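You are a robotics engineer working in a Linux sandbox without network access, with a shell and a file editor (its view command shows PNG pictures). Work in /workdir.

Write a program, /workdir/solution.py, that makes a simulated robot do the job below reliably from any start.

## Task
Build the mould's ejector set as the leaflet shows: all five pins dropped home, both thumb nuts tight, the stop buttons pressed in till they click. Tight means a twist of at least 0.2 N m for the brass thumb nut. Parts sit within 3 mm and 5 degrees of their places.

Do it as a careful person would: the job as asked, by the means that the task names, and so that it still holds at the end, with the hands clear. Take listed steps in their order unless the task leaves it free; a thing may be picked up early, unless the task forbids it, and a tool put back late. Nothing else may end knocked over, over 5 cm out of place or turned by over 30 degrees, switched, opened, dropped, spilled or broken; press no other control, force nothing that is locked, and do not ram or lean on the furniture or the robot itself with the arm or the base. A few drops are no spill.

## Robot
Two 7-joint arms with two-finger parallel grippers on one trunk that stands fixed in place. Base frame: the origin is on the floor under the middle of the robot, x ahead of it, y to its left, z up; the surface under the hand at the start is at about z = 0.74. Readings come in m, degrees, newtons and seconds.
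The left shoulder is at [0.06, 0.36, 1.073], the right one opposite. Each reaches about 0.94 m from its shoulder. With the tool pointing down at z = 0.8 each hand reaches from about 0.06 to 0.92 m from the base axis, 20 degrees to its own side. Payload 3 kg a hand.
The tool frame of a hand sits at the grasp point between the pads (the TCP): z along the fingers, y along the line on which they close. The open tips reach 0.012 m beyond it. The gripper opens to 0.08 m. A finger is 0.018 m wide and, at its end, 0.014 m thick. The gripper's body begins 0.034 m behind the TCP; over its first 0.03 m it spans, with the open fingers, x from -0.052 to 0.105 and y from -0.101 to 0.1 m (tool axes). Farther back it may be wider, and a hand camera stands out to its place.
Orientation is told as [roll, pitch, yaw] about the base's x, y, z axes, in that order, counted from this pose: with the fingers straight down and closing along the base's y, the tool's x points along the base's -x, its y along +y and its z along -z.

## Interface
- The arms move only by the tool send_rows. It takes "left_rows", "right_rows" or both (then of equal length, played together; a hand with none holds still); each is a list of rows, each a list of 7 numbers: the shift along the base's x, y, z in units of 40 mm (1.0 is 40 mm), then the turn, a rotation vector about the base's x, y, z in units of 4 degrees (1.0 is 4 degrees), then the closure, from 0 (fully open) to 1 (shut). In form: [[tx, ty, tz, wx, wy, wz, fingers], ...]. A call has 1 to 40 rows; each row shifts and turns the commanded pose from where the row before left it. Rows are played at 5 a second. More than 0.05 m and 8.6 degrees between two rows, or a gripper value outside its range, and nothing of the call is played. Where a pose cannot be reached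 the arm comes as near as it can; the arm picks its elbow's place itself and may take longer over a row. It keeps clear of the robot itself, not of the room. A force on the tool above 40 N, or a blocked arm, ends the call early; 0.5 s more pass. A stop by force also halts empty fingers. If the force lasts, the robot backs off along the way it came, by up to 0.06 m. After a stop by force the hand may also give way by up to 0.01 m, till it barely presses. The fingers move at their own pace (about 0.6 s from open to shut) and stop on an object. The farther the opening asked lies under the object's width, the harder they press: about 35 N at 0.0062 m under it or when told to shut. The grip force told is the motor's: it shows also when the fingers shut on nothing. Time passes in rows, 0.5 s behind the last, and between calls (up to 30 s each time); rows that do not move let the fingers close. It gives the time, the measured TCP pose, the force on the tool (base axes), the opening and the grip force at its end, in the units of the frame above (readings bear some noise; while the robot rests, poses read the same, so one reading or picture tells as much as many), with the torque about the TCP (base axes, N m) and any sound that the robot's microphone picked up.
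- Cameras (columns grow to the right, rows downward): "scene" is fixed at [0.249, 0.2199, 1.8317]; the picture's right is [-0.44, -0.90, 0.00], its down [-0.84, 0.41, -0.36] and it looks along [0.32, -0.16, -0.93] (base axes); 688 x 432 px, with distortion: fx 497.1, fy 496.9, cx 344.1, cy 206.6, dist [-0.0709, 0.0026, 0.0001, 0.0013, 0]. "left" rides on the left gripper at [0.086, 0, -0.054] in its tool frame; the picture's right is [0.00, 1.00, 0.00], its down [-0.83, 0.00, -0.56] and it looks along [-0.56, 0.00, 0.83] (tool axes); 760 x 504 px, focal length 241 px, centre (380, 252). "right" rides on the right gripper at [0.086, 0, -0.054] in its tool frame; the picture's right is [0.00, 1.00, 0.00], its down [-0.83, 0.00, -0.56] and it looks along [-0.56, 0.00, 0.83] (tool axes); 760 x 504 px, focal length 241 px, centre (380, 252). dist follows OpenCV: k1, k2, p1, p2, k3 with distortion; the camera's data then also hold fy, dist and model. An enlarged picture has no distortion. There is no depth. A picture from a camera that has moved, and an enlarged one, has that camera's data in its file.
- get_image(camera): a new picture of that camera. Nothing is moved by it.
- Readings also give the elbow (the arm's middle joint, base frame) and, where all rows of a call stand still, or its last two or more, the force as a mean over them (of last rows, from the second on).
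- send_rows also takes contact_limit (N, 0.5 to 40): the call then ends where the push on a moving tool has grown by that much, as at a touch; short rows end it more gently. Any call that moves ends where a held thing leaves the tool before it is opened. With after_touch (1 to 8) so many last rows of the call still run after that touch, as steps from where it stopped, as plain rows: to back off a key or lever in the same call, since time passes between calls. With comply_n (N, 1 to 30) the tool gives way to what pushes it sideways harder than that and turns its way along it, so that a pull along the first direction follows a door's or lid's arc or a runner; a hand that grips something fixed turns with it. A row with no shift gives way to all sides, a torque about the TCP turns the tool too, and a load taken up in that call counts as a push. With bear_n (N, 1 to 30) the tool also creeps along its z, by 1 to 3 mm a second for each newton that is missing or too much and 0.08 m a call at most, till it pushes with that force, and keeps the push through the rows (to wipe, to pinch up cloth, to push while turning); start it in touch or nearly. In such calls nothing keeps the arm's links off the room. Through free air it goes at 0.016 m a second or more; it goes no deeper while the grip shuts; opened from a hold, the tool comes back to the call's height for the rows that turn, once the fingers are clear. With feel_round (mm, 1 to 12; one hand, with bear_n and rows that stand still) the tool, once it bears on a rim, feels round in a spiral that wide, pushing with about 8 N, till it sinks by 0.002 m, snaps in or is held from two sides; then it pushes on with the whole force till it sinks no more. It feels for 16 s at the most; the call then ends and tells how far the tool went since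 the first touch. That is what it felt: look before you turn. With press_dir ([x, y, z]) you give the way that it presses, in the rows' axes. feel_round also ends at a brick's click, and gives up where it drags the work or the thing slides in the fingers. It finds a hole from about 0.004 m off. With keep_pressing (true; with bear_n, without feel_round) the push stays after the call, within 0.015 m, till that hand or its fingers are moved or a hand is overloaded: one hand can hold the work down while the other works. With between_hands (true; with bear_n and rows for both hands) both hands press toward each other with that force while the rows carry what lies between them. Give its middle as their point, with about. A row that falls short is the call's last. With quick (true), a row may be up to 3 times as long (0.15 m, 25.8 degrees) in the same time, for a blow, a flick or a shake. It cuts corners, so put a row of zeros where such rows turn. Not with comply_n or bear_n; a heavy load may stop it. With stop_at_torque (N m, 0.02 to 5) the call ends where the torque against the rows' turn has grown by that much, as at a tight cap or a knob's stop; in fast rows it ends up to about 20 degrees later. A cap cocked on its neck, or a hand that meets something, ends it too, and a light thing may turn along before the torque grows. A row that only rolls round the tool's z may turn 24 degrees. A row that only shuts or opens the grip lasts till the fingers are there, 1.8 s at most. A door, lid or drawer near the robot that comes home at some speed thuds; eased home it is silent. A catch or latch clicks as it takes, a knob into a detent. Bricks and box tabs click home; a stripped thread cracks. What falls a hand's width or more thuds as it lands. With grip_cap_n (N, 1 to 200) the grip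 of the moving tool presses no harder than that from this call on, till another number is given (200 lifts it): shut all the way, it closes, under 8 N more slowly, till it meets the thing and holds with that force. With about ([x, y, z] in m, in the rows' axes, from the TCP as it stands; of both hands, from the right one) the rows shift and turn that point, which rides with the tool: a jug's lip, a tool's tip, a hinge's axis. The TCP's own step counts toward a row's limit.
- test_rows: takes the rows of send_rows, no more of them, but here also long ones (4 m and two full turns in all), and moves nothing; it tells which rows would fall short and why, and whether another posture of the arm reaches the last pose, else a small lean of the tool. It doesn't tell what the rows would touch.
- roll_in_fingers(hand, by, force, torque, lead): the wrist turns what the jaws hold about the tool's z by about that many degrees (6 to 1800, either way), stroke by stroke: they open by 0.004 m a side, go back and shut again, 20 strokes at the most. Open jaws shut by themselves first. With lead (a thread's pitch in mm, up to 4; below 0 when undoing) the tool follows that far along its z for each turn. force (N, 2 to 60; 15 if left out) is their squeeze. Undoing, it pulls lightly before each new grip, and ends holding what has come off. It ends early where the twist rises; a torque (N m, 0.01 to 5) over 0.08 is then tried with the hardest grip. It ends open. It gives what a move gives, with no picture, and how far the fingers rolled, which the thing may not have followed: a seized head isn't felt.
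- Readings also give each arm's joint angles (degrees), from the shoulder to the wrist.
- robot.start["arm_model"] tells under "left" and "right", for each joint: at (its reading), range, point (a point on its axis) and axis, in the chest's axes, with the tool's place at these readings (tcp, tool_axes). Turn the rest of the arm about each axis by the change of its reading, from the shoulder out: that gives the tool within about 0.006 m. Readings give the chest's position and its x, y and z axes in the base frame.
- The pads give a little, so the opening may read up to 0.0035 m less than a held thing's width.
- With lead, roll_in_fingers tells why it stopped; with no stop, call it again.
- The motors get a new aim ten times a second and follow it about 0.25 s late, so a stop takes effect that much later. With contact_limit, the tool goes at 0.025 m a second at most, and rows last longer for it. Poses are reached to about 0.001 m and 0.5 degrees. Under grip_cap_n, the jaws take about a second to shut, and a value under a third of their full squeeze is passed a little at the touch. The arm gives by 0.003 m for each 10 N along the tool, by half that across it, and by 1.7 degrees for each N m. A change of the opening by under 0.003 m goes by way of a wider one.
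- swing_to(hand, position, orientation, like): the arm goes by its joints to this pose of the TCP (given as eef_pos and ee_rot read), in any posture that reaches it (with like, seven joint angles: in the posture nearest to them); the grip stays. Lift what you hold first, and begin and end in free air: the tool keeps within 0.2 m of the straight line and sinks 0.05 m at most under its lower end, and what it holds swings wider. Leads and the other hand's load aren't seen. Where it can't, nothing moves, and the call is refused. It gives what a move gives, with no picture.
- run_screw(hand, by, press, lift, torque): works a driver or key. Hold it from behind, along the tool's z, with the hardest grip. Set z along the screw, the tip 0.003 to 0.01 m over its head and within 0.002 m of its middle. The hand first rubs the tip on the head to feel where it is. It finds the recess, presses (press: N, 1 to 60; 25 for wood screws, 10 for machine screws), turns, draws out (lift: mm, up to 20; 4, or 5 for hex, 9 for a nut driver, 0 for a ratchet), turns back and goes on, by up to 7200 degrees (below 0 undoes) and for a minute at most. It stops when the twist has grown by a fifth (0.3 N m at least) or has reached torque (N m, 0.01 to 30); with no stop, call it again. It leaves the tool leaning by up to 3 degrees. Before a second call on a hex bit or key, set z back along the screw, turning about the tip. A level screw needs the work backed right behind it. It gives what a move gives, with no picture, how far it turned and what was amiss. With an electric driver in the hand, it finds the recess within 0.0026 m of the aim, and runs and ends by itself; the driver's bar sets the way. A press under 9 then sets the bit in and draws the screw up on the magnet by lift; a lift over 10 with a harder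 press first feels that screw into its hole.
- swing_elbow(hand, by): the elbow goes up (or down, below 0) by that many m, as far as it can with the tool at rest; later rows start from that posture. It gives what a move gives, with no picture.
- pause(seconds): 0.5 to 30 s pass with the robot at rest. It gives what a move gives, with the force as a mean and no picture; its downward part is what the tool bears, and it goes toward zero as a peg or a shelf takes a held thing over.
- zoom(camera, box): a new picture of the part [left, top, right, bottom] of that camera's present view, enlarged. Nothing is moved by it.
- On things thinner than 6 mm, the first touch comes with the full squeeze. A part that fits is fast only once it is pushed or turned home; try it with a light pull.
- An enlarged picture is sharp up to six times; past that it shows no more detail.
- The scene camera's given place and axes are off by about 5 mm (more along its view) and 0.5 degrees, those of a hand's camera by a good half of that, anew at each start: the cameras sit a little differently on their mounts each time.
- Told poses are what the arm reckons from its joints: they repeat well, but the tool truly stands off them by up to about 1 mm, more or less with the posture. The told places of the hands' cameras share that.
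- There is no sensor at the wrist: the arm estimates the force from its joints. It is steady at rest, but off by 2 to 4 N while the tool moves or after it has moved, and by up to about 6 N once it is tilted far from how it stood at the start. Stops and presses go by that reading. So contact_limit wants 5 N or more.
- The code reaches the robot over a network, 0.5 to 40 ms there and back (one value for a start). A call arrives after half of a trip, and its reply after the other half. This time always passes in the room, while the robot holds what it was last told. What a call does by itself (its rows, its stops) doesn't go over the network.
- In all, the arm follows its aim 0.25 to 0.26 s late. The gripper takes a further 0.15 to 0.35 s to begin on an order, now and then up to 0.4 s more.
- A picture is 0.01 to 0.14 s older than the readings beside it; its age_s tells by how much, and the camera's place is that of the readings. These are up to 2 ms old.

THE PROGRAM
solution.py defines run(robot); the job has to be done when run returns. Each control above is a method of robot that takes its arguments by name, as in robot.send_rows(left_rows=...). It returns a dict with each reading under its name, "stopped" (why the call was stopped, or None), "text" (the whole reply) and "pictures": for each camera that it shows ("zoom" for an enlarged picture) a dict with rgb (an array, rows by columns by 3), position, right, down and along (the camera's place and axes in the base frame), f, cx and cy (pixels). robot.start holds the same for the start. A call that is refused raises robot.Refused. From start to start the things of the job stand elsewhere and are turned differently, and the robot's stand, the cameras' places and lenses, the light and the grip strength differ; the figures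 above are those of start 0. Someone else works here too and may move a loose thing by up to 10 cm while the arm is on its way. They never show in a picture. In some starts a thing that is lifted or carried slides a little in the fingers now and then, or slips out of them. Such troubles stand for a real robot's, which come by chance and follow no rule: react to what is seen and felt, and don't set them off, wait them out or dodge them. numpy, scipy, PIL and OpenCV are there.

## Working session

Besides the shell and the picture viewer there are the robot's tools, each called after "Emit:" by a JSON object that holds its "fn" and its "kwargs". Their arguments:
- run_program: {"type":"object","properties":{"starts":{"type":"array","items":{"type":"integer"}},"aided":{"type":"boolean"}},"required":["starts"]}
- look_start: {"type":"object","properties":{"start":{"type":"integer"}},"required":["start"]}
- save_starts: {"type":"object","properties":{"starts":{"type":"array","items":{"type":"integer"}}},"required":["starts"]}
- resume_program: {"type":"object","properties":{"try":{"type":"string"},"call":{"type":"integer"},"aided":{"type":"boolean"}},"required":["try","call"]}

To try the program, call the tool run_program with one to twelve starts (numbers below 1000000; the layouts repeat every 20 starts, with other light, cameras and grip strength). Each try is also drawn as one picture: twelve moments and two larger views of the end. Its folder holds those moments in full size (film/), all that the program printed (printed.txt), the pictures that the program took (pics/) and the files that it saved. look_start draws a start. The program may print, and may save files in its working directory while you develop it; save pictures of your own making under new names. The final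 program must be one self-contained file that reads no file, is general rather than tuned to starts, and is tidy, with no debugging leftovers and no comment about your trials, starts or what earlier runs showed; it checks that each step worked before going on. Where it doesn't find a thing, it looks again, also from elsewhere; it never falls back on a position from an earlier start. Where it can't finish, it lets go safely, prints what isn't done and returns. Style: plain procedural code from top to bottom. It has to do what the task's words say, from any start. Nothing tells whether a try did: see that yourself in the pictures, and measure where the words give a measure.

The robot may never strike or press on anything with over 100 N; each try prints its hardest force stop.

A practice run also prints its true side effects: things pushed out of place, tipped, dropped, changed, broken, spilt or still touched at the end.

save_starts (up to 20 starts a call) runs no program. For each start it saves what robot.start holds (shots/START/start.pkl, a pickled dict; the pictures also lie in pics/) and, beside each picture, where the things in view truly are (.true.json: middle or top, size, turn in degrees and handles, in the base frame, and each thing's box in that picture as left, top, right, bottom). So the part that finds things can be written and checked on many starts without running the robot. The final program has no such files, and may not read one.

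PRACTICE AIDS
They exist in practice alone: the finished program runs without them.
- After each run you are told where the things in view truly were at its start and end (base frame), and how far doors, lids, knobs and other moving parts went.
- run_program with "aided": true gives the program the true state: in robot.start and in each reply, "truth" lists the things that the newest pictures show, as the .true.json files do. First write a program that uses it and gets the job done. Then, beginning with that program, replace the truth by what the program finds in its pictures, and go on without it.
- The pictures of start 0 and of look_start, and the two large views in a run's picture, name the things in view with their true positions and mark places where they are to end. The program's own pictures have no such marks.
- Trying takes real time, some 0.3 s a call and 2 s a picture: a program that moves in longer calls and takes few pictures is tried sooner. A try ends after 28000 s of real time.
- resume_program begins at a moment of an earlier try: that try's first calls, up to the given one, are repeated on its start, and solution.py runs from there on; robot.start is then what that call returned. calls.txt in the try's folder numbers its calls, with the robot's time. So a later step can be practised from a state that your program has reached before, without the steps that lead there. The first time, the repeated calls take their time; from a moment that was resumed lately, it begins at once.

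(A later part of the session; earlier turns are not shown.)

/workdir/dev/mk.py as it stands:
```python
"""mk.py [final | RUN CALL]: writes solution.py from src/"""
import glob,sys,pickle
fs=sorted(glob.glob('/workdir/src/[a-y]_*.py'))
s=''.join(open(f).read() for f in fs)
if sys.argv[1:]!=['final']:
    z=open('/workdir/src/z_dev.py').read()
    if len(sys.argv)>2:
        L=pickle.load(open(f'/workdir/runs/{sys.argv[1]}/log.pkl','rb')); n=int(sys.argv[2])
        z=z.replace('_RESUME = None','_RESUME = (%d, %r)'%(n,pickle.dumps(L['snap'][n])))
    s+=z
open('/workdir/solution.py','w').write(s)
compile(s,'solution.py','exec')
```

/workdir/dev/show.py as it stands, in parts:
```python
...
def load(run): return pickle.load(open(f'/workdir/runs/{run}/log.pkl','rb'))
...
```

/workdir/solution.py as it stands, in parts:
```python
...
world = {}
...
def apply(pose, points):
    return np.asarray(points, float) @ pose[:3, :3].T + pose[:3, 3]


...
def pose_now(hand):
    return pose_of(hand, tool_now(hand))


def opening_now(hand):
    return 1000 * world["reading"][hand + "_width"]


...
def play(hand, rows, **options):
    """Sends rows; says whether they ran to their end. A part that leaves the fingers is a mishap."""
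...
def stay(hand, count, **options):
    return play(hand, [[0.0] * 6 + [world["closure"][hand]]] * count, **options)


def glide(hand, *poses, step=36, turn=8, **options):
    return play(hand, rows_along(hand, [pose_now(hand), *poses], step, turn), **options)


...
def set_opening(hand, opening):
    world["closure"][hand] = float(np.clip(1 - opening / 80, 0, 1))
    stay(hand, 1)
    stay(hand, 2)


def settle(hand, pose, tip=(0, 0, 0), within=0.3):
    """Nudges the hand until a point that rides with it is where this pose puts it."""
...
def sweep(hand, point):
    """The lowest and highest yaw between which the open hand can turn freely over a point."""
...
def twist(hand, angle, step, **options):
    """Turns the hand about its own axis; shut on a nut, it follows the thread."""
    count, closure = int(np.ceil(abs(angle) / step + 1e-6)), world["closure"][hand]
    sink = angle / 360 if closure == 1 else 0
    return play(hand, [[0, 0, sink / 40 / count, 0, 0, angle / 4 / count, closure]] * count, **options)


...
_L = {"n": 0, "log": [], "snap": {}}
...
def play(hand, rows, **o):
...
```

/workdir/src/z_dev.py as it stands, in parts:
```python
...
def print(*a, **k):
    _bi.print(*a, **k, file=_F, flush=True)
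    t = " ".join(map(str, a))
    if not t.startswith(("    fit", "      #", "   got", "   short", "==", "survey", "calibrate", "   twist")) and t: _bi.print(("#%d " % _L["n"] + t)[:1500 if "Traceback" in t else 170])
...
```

```bash
cd /workdir; cat > dev/nut.py <<'EOF'
import pickle,sys,numpy as np
for run in sys.argv[1:]:
    L=pickle.load(open(f'/workdir/runs/{run}/log.pkl','rb')); print(run); prev=None; out=[]
    for e in L['log']:
        if e[0]=='call' and e[2]=='send_rows':
            r=e[4]
            if 'stop_at_torque' in e[3]:
                h='right' if abs(r['right_eef_pos'][2]-0.885)<0.01 else 'left'
                out.append('%s%.2f>%.2f%s'%('' if e[3]['stop_at_torque']==0.2 else 'S',prev[h+'_ft_torque'][2],r[h+'_ft_torque'][2],'!' if r['stopped'] else ''))
                g=r[h+'_grip_force']
            prev=r
    print(' grip',g,' '.join(out))
EOF
python3 dev/nut.py 021_start{5,8,9,10,11,12,14,15} 020_start1; python3 - <<'EOF'
import pickle
L=pickle.load(open('/workdir/runs/021_start12/log.pkl','rb'))
c=[e for e in L['log'] if e[0]=='call']
print(c[330][4]['text'][:1500]); print(c[330][4].keys())
for e in c[225:379]:
    t=[x for x in e[4].get('truth',[]) if 'nut' in x['name'] and x['centre'][2]>0.86]
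    if 'stop_at_torque' in e[3]: print(e[1],e[4]['right_eef_pos'],e[4]['right_ee_rot'],e[4]['right_contact_force'],e[4]['right_ft_torque'],e[4]['right_width'],[(x['centre'],x['yaw']) for x in t])
EOF
```

```text
021_start5
 grip 30.6 0.00>0.18! 0.06>0.09 -0.02>0.08 0.13>0.10 0.12>0.09 0.04>0.09 0.00>0.17 0.01>0.01 0.08>0.15 0.05>0.25! S0.03>-0.03! -0.30>-0.13 -0.13>-0.03 -0.11>-0.21 -0.12>-0.11 -0.20>-0.14 0.01>-0.12 -0.24>-0.09 -0.11>-0.08 -0.12>0.00 -0.14>-0.15! S-0.03>0.00!
021_start8
 grip 36.2 -0.14>-0.19 -0.20>-0.30 -0.18>-0.15 -0.26>-0.26 -0.20>-0.19 -0.23>-0.33 -0.17>-0.19 -0.31>-0.32 -0.28>-0.19 -0.12>-0.13! S-0.12>0.17 -0.07>-0.42! S-0.15>0.10 -0.01>-0.07! S-0.18>-0.21! 0.10>0.12 0.09>0.04 0.05>-0.07 -0.05>0.00 0.12>-0.09 -0.01>0.07 0.04>-0.08 -0.02>0.06 0.10>0.03 0.06>0.00! S0.06>0.09!
021_start9
 grip 42.3 0.03>-0.10 -0.17>-0.14 -0.15>-0.07 0.02>-0.19 0.02>-0.01 -0.07>-0.07 -0.10>-0.20 -0.17>-0.12 -0.07>-0.12! S-0.01>-0.07! 0.02>-0.06 -0.09>-0.25 0.03>-0.06 -0.20>-0.07 -0.02>-0.03 -0.04>-0.11 -0.05>-0.01 -0.11>-0.10 -0.07>-0.02 -0.01>-0.31! S-0.04>-0.21!
021_start10
 grip 40.4 0.12>0.10 0.09>0.10 0.21>0.04 0.10>0.08 0.03>-0.03 0.18>-0.01 0.10>0.13 0.03>-0.06 0.00>0.03 0.15>0.11! S-0.02>0.07! 0.01>0.13 0.11>0.10 0.00>0.17 -0.02>0.11 -0.04>0.16 0.06>0.13 0.13>0.11 0.15>0.18 0.14>-0.18! S0.10>-0.05!
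021_start11
 grip 31.1 0.02>-0.13 -0.14>-0.13 -0.18>-0.11 -0.16>-0.07 -0.08>-0.09 -0.03>0.10 -0.09>-0.22 -0.11>-0.28 -0.01>0.03! S-0.11>0.04! -0.13>0.01 -0.04>-0.12 0.02>-0.03 -0.02>0.01 -0.04>-0.10 -0.07>-0.01 -0.08>0.02 -0.09>-0.07 -0.02>-0.08 0.03>-0.07! S0.03>-0.17 0.03>-0.06! S-0.01>-0.25!
021_start12
 grip 20.9 -0.16>-0.21 -0.22>-0.29 -0.17>-0.30 -0.18>-0.20 -0.29>-0.23 -0.21>-0.24 -0.19>-0.28 -0.15>-0.31 -0.19>-0.13 -0.31>-0.25 -0.30>-0.27 -0.28>-0.15 -0.25>-0.21 -0.28>-0.09 -0.20>-0.20 -0.21>-0.09 -0.35>-0.15 -0.34>-0.13
021_start14
 grip 32.6 -0.04>0.30! 0.03>0.24! S-0.04>0.12 0.04>-0.01 0.28>-0.06 0.06>0.07 0.32>0.06 0.10>0.12 -0.07>0.08! S-0.01>0.22!
021_start15
 grip 26.5 0.16>0.08 0.11>0.07 0.09>-0.09 0.13>0.11 0.03>0.03 -0.02>0.07! S0.06>-0.10 -0.04>0.09! S0.14>0.02 0.07>-0.08 -0.03>-0.02! S0.09>-0.15! 0.18>0.08 0.08>0.06 0.07>-0.06 -0.03>0.12 0.08>0.12 0.17>0.09 0.06>0.03 0.03>0.04 -0.01>-0.07! S-0.01>-0.11!
020_start1
 grip 40.2 -0.15>-0.07 -0.04>0.00 -0.14>0.09 -0.13>-0.12 -0.06>-0.12 -0.07>-0.03 -0.14>-0.15 -0.07>-0.14 -0.09>-0.01 -0.01>-0.15! S-0.07>-0.17! 0.00>-0.05 -0.05>-0.06 0.07>-0.02 -0.21>0.00 -0.10>-0.01 -0.09>-0.11 -0.18>-0.05 -0.01>0.02 -0.13>0.10! S-0.05>0.01!
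clock: 485.8
left_eef_pos: [0.4294, 0.5192, 1.0799]
left_ee_rot: [-0.1, 0.1, 0.2]
left_contact_force: [0.8, 0.5, -2.8]
left_ft_torque: [-0.23, 0.3, 0.12]
left_width: 0.0659
left_grip_force: 0.0
left_joint angles: [29.3, -38.4, -46.5, 142.1, -28.7, 69.3, 1.0]
left_elbow: [-0.0429, 0.4861, 1.3561]
right_eef_pos: [0.5252, -0.0543, 0.8816]
right_ee_rot: [-0.2, -0.1, -54.4]
right_contact_force: [-1.2, -1.6, 0.7]
right_ft_torque: [-0.07, 0.03, -0.15]
right_width: 0.0244
right_grip_force: 20.8
right_joint angles: [48.5, 18.4, -15.1, 125.7, 7.7, 36.9, 82.3]
right_elbow: [0.1921, -0.2429, 1.348]
right joints allow a turn about the tool's z of: [70.0, -330.0]
chest position: [-0.0, -0.0, 1.073]
chest axes: [[1.0, 0.0, 0.0], [0.0, 1.0, 0.0001], [0.0, -0.0001, 1.0]]
dict_keys(['stopped', 'text', 'clock', 'left_eef_pos', 'left_ee_rot', 'left_contact_force', 'left_ft_torque', 'left_width', 'left_grip_force', 'left_joint angles', 'left_elbow', 'right_eef_pos', 'right_ee_rot', 'right_contact_force', 'right_ft_torque', 'right_width', 'right_grip_force', 'right_joint angles', 'right_elbow', "right joints allow a turn about the tool's z of", 'chest position', 'chest axes', 'truth'])
256 [0.5253, -0.0536, 0.8894] [-0.3, 0.2, -53.6] [-0.7, -1.4, 0.6] [-0.2, -0.01, -0.21] 0.0243 [([0.525, -0.053, 0.88], -117.0)]
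262 [0.5245, -0.053, 0.8887] [-0.3, 0.2, -53.9] [-2.9, 2.0, 2.5] [-0.18, 0.09, -0.29] 0.0243 [([0.525, -0.054, 0.879], -21.0)]
269 [0.5249, -0.054, 0.8877] [-0.1, 0.2, -54.4] [-2.3, 2.3, 3.1] [-0.2, -0.05, -0.3] 0.0238 [([0.525, -0.054, 0.879], 78.0)]
275 [0.5247, -0.0534, 0.8861] [-0.1, 0.1, -53.5] [-3.8, 1.7, -0.1] [-0.12, 0.03, -0.2] 0.0238 [([0.525, -0.054, 0.878], 172.0)]
285 [0.5245, -0.0534, 0.8864] [0.0, 0.1, -54.5] [-4.3, 1.1, 0.5] [-0.05, 0.0, -0.23] 0.0241 [([0.525, -0.054, 0.877], -93.0)]
291 [0.5244, -0.0537, 0.8853] [0.0, 0.2, -53.9] [-2.6, 0.4, 1.0] [-0.02, 0.04, -0.24] 0.0243 [([0.525, -0.054, 0.877], 2.0)]
298 [0.5243, -0.0531, 0.8847] [0.2, 0.0, -54.8] [-3.5, -0.1, 1.0] [0.0, 0.07, -0.28] 0.0244 [([0.525, -0.054, 0.876], 97.0)]
304 [0.5243, -0.0537, 0.8839] [0.0, 0.0, -54.0] [-3.3, 0.8, 3.1] [-0.11, 0.07, -0.31] 0.0242 [([0.525, -0.054, 0.875], -167.0)]
311 [0.5245, -0.0536, 0.8831] [0.1, 0.0, -54.5] [-3.5, 0.6, 0.3] [-0.14, 0.03, -0.13] 0.0238 [([0.525, -0.054, 0.874], -70.0)]
317 [0.5256, -0.0549, 0.8818] [0.0, 0.1, -53.7] [-1.2, -1.1, 1.1] [-0.31, -0.02, -0.25] 0.0244 [([0.525, -0.054, 0.874], -82.0)]
324 [0.5254, -0.0547, 0.8826] [-0.3, -0.2, -54.2] [-1.6, -2.5, 0.1] [0.05, 0.04, -0.27] 0.0244 [([0.525, -0.054, 0.874], -85.0)]
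331 [0.5252, -0.0543, 0.8816] [-0.2, -0.1, -54.4] [-1.2, -1.6, 0.7] [-0.07, 0.03, -0.15] 0.0244 [([0.525, -0.054, 0.874], -85.0)]
338 [0.526, -0.0551, 0.8825] [0.0, 0.0, -54.0] [-0.6, -1.8, 1.2] [-0.14, 0.07, -0.21] 0.0244 [([0.525, -0.054, 0.874], -87.0)]
345 [0.5252, -0.0543, 0.882] [-0.2, -0.5, -54.1] [0.1, -1.9, 0.0] [-0.16, 0.19, -0.09] 0.0244 [([0.525, -0.054, 0.874], -87.0)]
352 [0.5253, -0.0547, 0.8828] [-0.3, -0.1, -54.3] [-1.7, -1.2, 0.8] [-0.08, -0.02, -0.2] 0.0244 [([0.525, -0.054, 0.874], -89.0)]
361 [0.5253, -0.0541, 0.8822] [-0.4, -0.2, -53.7] [-1.8, -2.3, 1.1] [-0.05, 0.06, -0.09] 0.0244 [([0.525, -0.054, 0.874], -89.0)]
369 [0.5256, -0.0547, 0.8823] [-0.2, -0.1, -53.9] [-1.2, -1.6, 1.2] [-0.13, 0.09, -0.15] 0.0243 [([0.525, -0.054, 0.874], -90.0)]
379 [0.5253, -0.0547, 0.8822] [-0.1, -0.2, -53.7] [-1.0, -1.6, 1.3] [-0.2, 0.19, -0.13] 0.0243 [([0.525, -0.054, 0.874], -91.0)]
```

View /workdir/pics/m4.png

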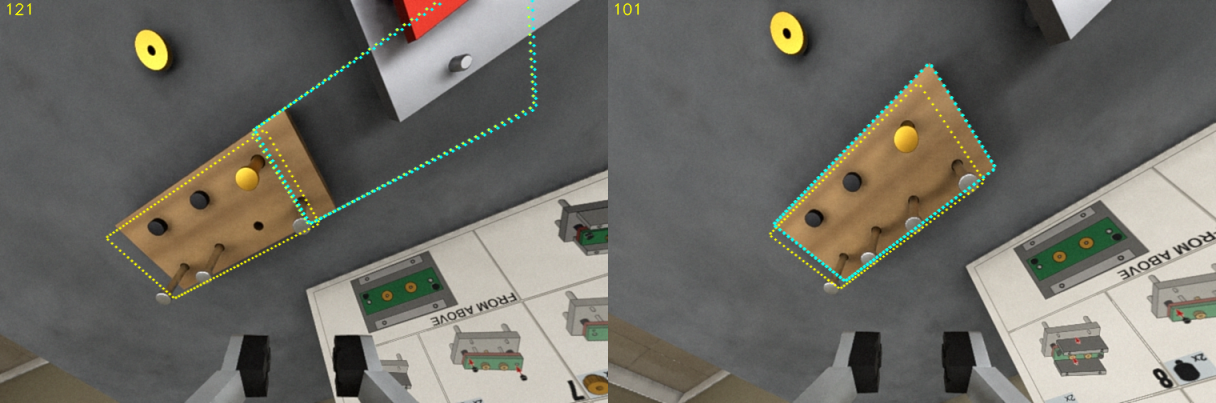

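```bash
cd /workdir; cat > dev/nut2.py <<'EOF'
import pickle,sys,numpy as np
wrap=lambda a:(a+180)%360-180
for run in sys.argv[1:]:
    L=pickle.load(open(f'/workdir/runs/{run}/log.pkl','rb')); prev=None; cur=None; rows=[]
    for e in L['log']:
        if e[0]=='call' and e[2]=='send_rows':
            r=e[4]
            if 'stop_at_torque' in e[3]:
                h='right' if abs(r['right_eef_pos'][2]-0.885)<0.01 else 'left'
                f=lambda r:[x for x in r.get('truth',[]) if 'nut' in x['name'] and np.hypot(*(np.array(x['centre'][:2])-r[h+'_eef_pos'][:2]))<0.01]
                a,b=f(prev),f(r)
                if a and b:
                    key=tuple(np.round(np.array(b[0]['centre'][:2])*50))
                    if cur is None or np.hypot(*(np.array(b[0]['centre'][:2])-cur))>0.02:
                        cur=np.array(b[0]['centre'][:2]); tot=0; last=a[0]['yaw']; print('\n',run,h,'grip',r[h+'_grip_force'],end=': ')
                    dh=(prev[h+'_ee_rot'][2]-r[h+'_ee_rot'][2]+3)%360-3
                    back=wrap(last-a[0]['yaw']); d=(a[0]['yaw']-b[0]['yaw']+20)%360-20; tot+=d+back; last=b[0]['yaw']
                    print('%s%d/%d%s%s'%('' if e[3]['stop_at_torque']==0.2 else 'S',d,dh,'!' if r['stopped'] else '','(%+d)'%back if abs(back)>1 else ''),end=' ')
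                    if r['stopped'] or d<100: print('[%d z%d]'%(tot,1000*b[0]['centre'][2]),end=' ')
            prev=r
EOF
python3 dev/nut2.py 021_start{5,8,9,10,11,12,14,15}; echo; python3 - <<'EOF'
import pickle
for s in range(4,16):
    L=pickle.load(open(f'/workdir/runs/021_start{s}/log.pkl','rb'))
    print(s,[max(e[4].get(h+'_grip_force',0) for e in L['log'] if e[0]=='call') for h in('left','right')])
EOF
```

```text
 021_start5 left grip 30.5: 50/49! [50 z880] 264/264 265/264 265/264 265/264 264/264 260/264 265/264 265/264 18/34! [2181 z874] S0/5! [2181 z874] 
 021_start5 right grip 30.0: 35/35 [35 z880] 260/264 264/263 264/264 264/264 264/264 263/264 265/264 265/264 24/69! [2168 z874] S15/28! [2183 z874] 
 021_start8 left grip 36.2: 109/108 264/264 265/264 264/264 260/264 265/264 265/264 264/264 236/264 0/8! [2189 z874] S2/69 [2191 z874] -17/77! [2174 z874] S13/69 [2187 z874] 0/3! [2187 z874] S1/7! [2188 z874] 
 021_start8 right grip 36.0: 80/80 [80 z880] 264/264 264/264 264/264 264/264 264/264 265/264 264/264 252/263 3/3! [2185 z874] S0/0! [2185 z874] 
 021_start9 left grip 42.1: 133/133 265/263 265/264 264/264 263/264(-3) 264/264 264/264 264/264 199/208! [2177 z874] S4/4! [2180 z874] 
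 021_start9 right grip 41.7: 67/66 [67 z880] 264/264 264/264 264/264 264/264 264/264 264/263 264/264 264/263 4/0! [2182 z874] S1/1! [2183 z874] 
 021_start10 right grip 39.4: 48/48 [48 z881] 264/263(+3) 264/264(+4) 266/264(+5) 266/263(+3) 266/264(+4) 266/264(+4) 267/264(+3) 266/264(+4) 16/32!(+2) [2221 z874] S0/10! [2222 z874] 
 021_start10 right grip 40.0: 225/225 265/264 264/263 263/263 264/264 263/264 265/264 264/264 112/127! [2188 z874] S0/11! [2188 z874] 
 021_start11 left grip 31.1: 203/203 265/264 264/264 264/264 264/264 263/264 265/264 264/264 128/146! [2183 z874] S1/5! [2184 z874] 
 021_start11 right grip 31.1: 56/55 [56 z880] 265/264 264/264 264/264 266/264 265/264 265/264 263/264 262/264 19/19! [2188 z874] S2/70 [2190 z874] 0/26! [2190 z874] S1/28! [2191 z874] 
 021_start12 right grip 21.0: 57/56 [57 z880] 264/264 260/264 265/264 264/264 264/264 264/264 264/264 262/264 13/264 [2182 z874] 3/264 [2185 z874] 0/264 [2185 z874] 2/263 [2187 z874] 0/264 [2187 z874] 2/264 [2189 z874] 0/264 [2189 z874] 1/264 [2190 z874] 0/264 [2191 z874] 
 021_start14 left grip 33.2: 12/12! [12 z880] 264/264!(+2) [278 z880] S70/69 [349 z879] 264/264 264/264(+2) 265/264 264/264(+2) 265/264 53/53! [1729 z876] S12/11! [1741 z876] 
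 021_start15 right grip 25.7: 119/119 264/264 265/264 264/264 264/264 154/154! [1331 z877] S70/69 [1401 z876] 243/243! [1644 z876] S71/70 [1715 z876] 264/264 203/199! [2182 z874] S1/21! [2183 z874] 
 021_start15 right grip 26.1: 264/264 264/264 264/264 265/264(+2) 265/264 264/264 264/264 264/264 66/72! [2185 z874] S0/7! [2185 z874] 
4 [24.5, 24.6]
5 [30.5, 30.8]
6 [27.4, 27.4]
7 [0.2, 41.7]
8 [36.4, 36.7]
9 [42.9, 42.6]
10 [40.8, 40.8]
11 [31.6, 32.3]
12 [21.9, 21.7]
13 [0.2, 0.2]
14 [33.4, 33.6]
15 [26.8, 26.8]
```

```bash
cd /workdir; cat > dev/x_nut.py <<'EOF'

# ---- nut experiment
STEPS = [s for s in STEPS if s[0] in ("spring", "red", "green", "nut")]
_X = {"k": 0, "tot": 0, "last": None}
def _nut(hand):
    r = world["reading"]
    t = [x for x in r.get("truth", []) if "nut" in x["name"] and np.hypot(*(np.array(x["centre"][:2]) - r[hand + "_eef_pos"][:2])) < 0.01]
    if not t: return None
    y = t[0]["yaw"]
    if _X["last"] is not None: _X["tot"] += (_X["last"] - y + 60) % 360 - 60
    _X["last"] = y
    return _X["tot"]
def _rep(tag, hand):
    r = world["reading"]; print("   twist", tag, "#%d" % _L["n"], "hand %.1f" % pose_now(hand)[3], "nut", _nut(hand), "T", r[hand + "_ft_torque"], "F", r[hand + "_contact_force"], "w %.1f g %.1f" % (opening_now(hand), r[hand + "_grip_force"]), r["stopped"] and r["stopped"][:60])
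def tighten(hand, goal):
    robot = world["robot"]; world["held"] = None; _X["k"] += 1; _X["tot"] = 0; _X["last"] = None; _nut(hand)
    low, high = sweep(hand, apply(goal, (0, 0, 22)))
    def regrip():
        set_opening(hand, 36); twist(hand, high - pose_now(hand)[3], 23)
        start = np.array([*apply(goal, (0, 0, 16 + max(6 - _X["tot"] / 360, 0))), high, 0, 0])
        glide(hand, start, step=8); settle(hand, start, within=0.5); set_opening(hand, 0)
    twist(hand, min(low - pose_now(hand)[3], -1), 12); _rep("first", hand)
    while _X["tot"] < 2110 and _L["n"] < 600:
        regrip(); twist(hand, max(low - high, _X["tot"] - 2120), 23); _rep("run", hand)
    if _X["k"] == 1:
        regrip()
        for i in range(4): world["reading"] = robot.pause(seconds=1); _rep("pause", hand)
        for i in range(4): stay(hand, 1); _rep("still", hand)
        for i in range(45):
            play(hand, [[0, 0, 0, 0, 0, -0.375, 1]] * 2); _rep("step", hand)
            if i % 3 == 2: world["reading"] = robot.pause(seconds=1); _rep("held", hand)
        for i in range(3):
            regrip(); _rep("regrip", hand); twist(hand, low - high, 23); _rep("slip", hand)
        regrip(); twist(hand, -100, 2); _rep("slowslip", hand)
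        regrip(); twist(hand, -100, 10); set_opening(hand, 36); set_opening(hand, 0); _rep("regrip", hand)
        for i in range(20):
            play(hand, [[0, 0, 0, 0, 0, 0.375, 1]] * 2); _rep("undo", hand)
    else:
        for torque in (0.2, 0.25, 0.4):
            world["reading"] = robot.roll_in_fingers(hand=hand, by=240, force=15, torque=torque, lead=1.0); _rep("roll %s" % torque, hand)
        for i in range(2):
            regrip(); twist(hand, low - high, 23); _rep("slip", hand)
EOF
python3 dev/mk.py; cat dev/x_nut.py >> solution.py
```

```text
(no output)
```

Emit:
{"fn": "run_program", "kwargs": {"starts": [9,11,12], "aided": true}}

```text
start 9: the program ran to its end; ended at 688 s after 443 calls; force stops 0; side effects: none; picture: runs/022_start9/film.png
truly, at the start (base frame, m): mould core plate middle [0.299, -0.041, 0.803], turned -95.0 degrees; ejector pin middle [0.563, -0.198, 0.79], turned -101.0 degrees; ejector pin middle [0.554, -0.247, 0.79], turned -101.0 degrees; ejector pin middle [0.544, -0.296, 0.79], turned -101.0 degrees; ejector pin middle [0.534, -0.345, 0.79], turned -101.0 degrees; bronze sprue pin middle [0.512, -0.203, 0.79], turned -101.0 degrees; die spring middle [0.547, -0.445, 0.755], turned -134.0 degrees; spacer rail middle [0.531, 0.338, 0.771], turned 51.0 degrees; die spring middle [0.458, -0.055, 0.755], turned 125.0 degrees; spacer rail middle [0.491, 0.503, 0.771], turned 167.0 degrees; red retainer plate middle [0.488, 0.156, 0.757], turned -140.0 degrees; green back plate middle [0.337, 0.272, 0.746], turned 73.0 degrees; brass thumb nut middle [0.544, 0.025, 0.747], turned 4.0 degrees; black stop button middle [0.499, -0.267, 0.78], turned -101.0 degrees; brass thumb nut middle [0.385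, -0.211, 0.747], turned 15.0 degrees; black stop button middle [0.488, -0.321, 0.78], turned -101.0 degrees
truly, at the end (base frame, m): mould core plate middle [0.299, -0.041, 0.803], turned -95.0 degrees; ejector pin middle [0.563, -0.198, 0.79], turned -101.0 degrees; ejector pin middle [0.554, -0.247, 0.79], turned -101.0 degrees; ejector pin middle [0.544, -0.296, 0.79], turned -101.0 degrees; ejector pin middle [0.534, -0.345, 0.79], turned -101.0 degrees; bronze sprue pin middle [0.512, -0.203, 0.79], turned -101.0 degrees; die spring middle [0.293, -0.111, 0.828], turned -120.0 degrees; spacer rail middle [0.531, 0.338, 0.771], turned 51.0 degrees; die spring middle [0.304, 0.029, 0.828], turned 130.0 degrees; spacer rail middle [0.491, 0.503, 0.771], turned 167.0 degrees; red retainer plate middle [0.299, -0.042, 0.86], turned -95.0 degrees; green back plate middle [0.299, -0.042, 0.861], turned 85.0 degrees; brass thumb nut middle [0.297, -0.069, 0.874], turned -37.0 degrees; black stop button middle [0.499, -0.267, 0.78], turned -101.0 degrees; brass thumb nut middle [0.301, -0.015, 0.874], turned 19.0 degrees; black stop button middle [0.488, -0.321, 0.78], turned -101.0 degrees
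#443 calls 443 cpu 15 built 6

start 11: the program ran to its end; ended at 741 s after 492 calls; force stops 0; side effects: none; picture: runs/022_start11/film.png
truly, at the start (base frame, m): mould core plate middle [0.612, -0.031, 0.803], turned -171.0 degrees; ejector pin middle [0.572, -0.235, 0.79], turned -90.0 degrees; ejector pin middle [0.572, -0.285, 0.79], turned -90.0 degrees; ejector pin middle [0.573, -0.335, 0.79], turned -90.0 degrees; ejector pin middle [0.573, -0.385, 0.79], turned -90.0 degrees; bronze sprue pin middle [0.522, -0.25, 0.79], turned -90.0 degrees; die spring middle [0.41, 0.044, 0.755], turned 102.0 degrees; spacer rail middle [0.472, 0.448, 0.771], turned 61.0 degrees; die spring middle [0.792, -0.3, 0.755], turned -91.0 degrees; spacer rail middle [0.702, 0.189, 0.771], turned 97.0 degrees; red retainer plate middle [0.455, 0.207, 0.757], turned 6.0 degrees; green back plate middle [0.525, 0.312, 0.746], turned -11.0 degrees; brass thumb nut middle [0.47, 0.117, 0.747], turned 64.0 degrees; black stop button middle [0.523, -0.315, 0.78], turned -90.0 degrees; brass thumb nut middle [0.441, -0.128, 0.747], turned 57.0 degrees; black stop button middle [0.523, -0.37, 0.78], turned -90.0 degrees
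truly, at the end (base frame, m): mould core plate middle [0.613, -0.031, 0.803], turned -171.0 degrees; ejector pin middle [0.572, -0.235, 0.79], turned -90.0 degrees; ejector pin middle [0.572, -0.285, 0.79], turned -90.0 degrees; ejector pin middle [0.573, -0.335, 0.79], turned -90.0 degrees; ejector pin middle [0.573, -0.385, 0.79], turned -90.0 degrees; bronze sprue pin middle [0.522, -0.25, 0.79], turned -90.0 degrees; die spring middle [0.544, -0.042, 0.828], turned 101.0 degrees; spacer rail middle [0.472, 0.448, 0.771], turned 61.0 degrees; die spring middle [0.682, -0.019, 0.828], turned -111.0 degrees; spacer rail middle [0.702, 0.189, 0.771], turned 97.0 degrees; red retainer plate middle [0.613, -0.031, 0.86], turned 9.0 degrees; green back plate middle [0.613, -0.031, 0.861], turned 9.0 degrees; brass thumb nut middle [0.586, -0.035, 0.874], turned 39.0 degrees; black stop button middle [0.523, -0.315, 0.78], turned -90.0 degrees; brass thumb nut middle [0.64, -0.026, 0.874], turned 23.0 degrees; black stop button middle [0.523, -0.37, 0.78], turned -90.0 degrees
#492 calls 492 cpu 16 built 6

start 12: the program ran to its end; ended at 688 s after 456 calls; force stops 0; side effects: none; picture: runs/022_start12/film.png
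truly, at the start (base frame, m): mould core plate middle [0.498, -0.055, 0.803], turned -177.0 degrees; ejector pin middle [0.608, -0.234, 0.79], turned -122.0 degrees; ejector pin middle [0.582, -0.276, 0.79], turned -122.0 degrees; ejector pin middle [0.555, -0.319, 0.79], turned -122.0 degrees; ejector pin middle [0.529, -0.361, 0.79], turned -122.0 degrees; bronze sprue pin middle [0.558, -0.22, 0.79], turned -122.0 degrees; die spring middle [0.753, -0.105, 0.755], turned 122.0 degrees; spacer rail middle [0.712, 0.325, 0.771], turned 96.0 degrees; die spring middle [0.765, 0.059, 0.755], turned -144.0 degrees; spacer rail middle [0.502, 0.203, 0.771], turned 59.0 degrees; red retainer plate middle [0.689, 0.191, 0.757], turned 2.0 degrees; green back plate middle [0.502, 0.423, 0.746], turned 162.0 degrees; brass thumb nut middle [0.637, -0.443, 0.747], turned -63.0 degrees; black stop button middle [0.523, -0.276, 0.78], turned -122.0 degrees; brass thumb nut middle [0.693, -0.037, 0.747], turned -121.0 degrees; black stop button middle [0.495, -0.322, 0.78], turned -122.0 degrees
truly, at the end (base frame, m): mould core plate middle [0.498, -0.056, 0.803], turned -177.0 degrees; ejector pin middle [0.608, -0.234, 0.79], turned -122.0 degrees; ejector pin middle [0.582, -0.276, 0.79], turned -122.0 degrees; ejector pin middle [0.555, -0.319, 0.79], turned -122.0 degrees; ejector pin middle [0.529, -0.361, 0.79], turned -122.0 degrees; bronze sprue pin middle [0.558, -0.22, 0.79], turned -122.0 degrees; die spring middle [0.428, -0.06, 0.828], turned 126.0 degrees; spacer rail middle [0.712, 0.325, 0.771], turned 96.0 degrees; die spring middle [0.568, -0.051, 0.828], turned -141.0 degrees; spacer rail middle [0.502, 0.203, 0.771], turned 59.0 degrees; red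 retainer plate middle [0.498, -0.056, 0.86], turned 3.0 degrees; green back plate middle [0.498, -0.055, 0.861], turned -177.0 degrees; brass thumb nut middle [0.471, -0.057, 0.874], turned -86.0 degrees; black stop button middle [0.523, -0.276, 0.78], turned -122.0 degrees; brass thumb nut middle [0.525, -0.054, 0.874], turned -145.0 degrees; black stop button middle [0.495, -0.322, 0.78], turned -122.0 degrees
#456 calls 456 cpu 16 built 6
```

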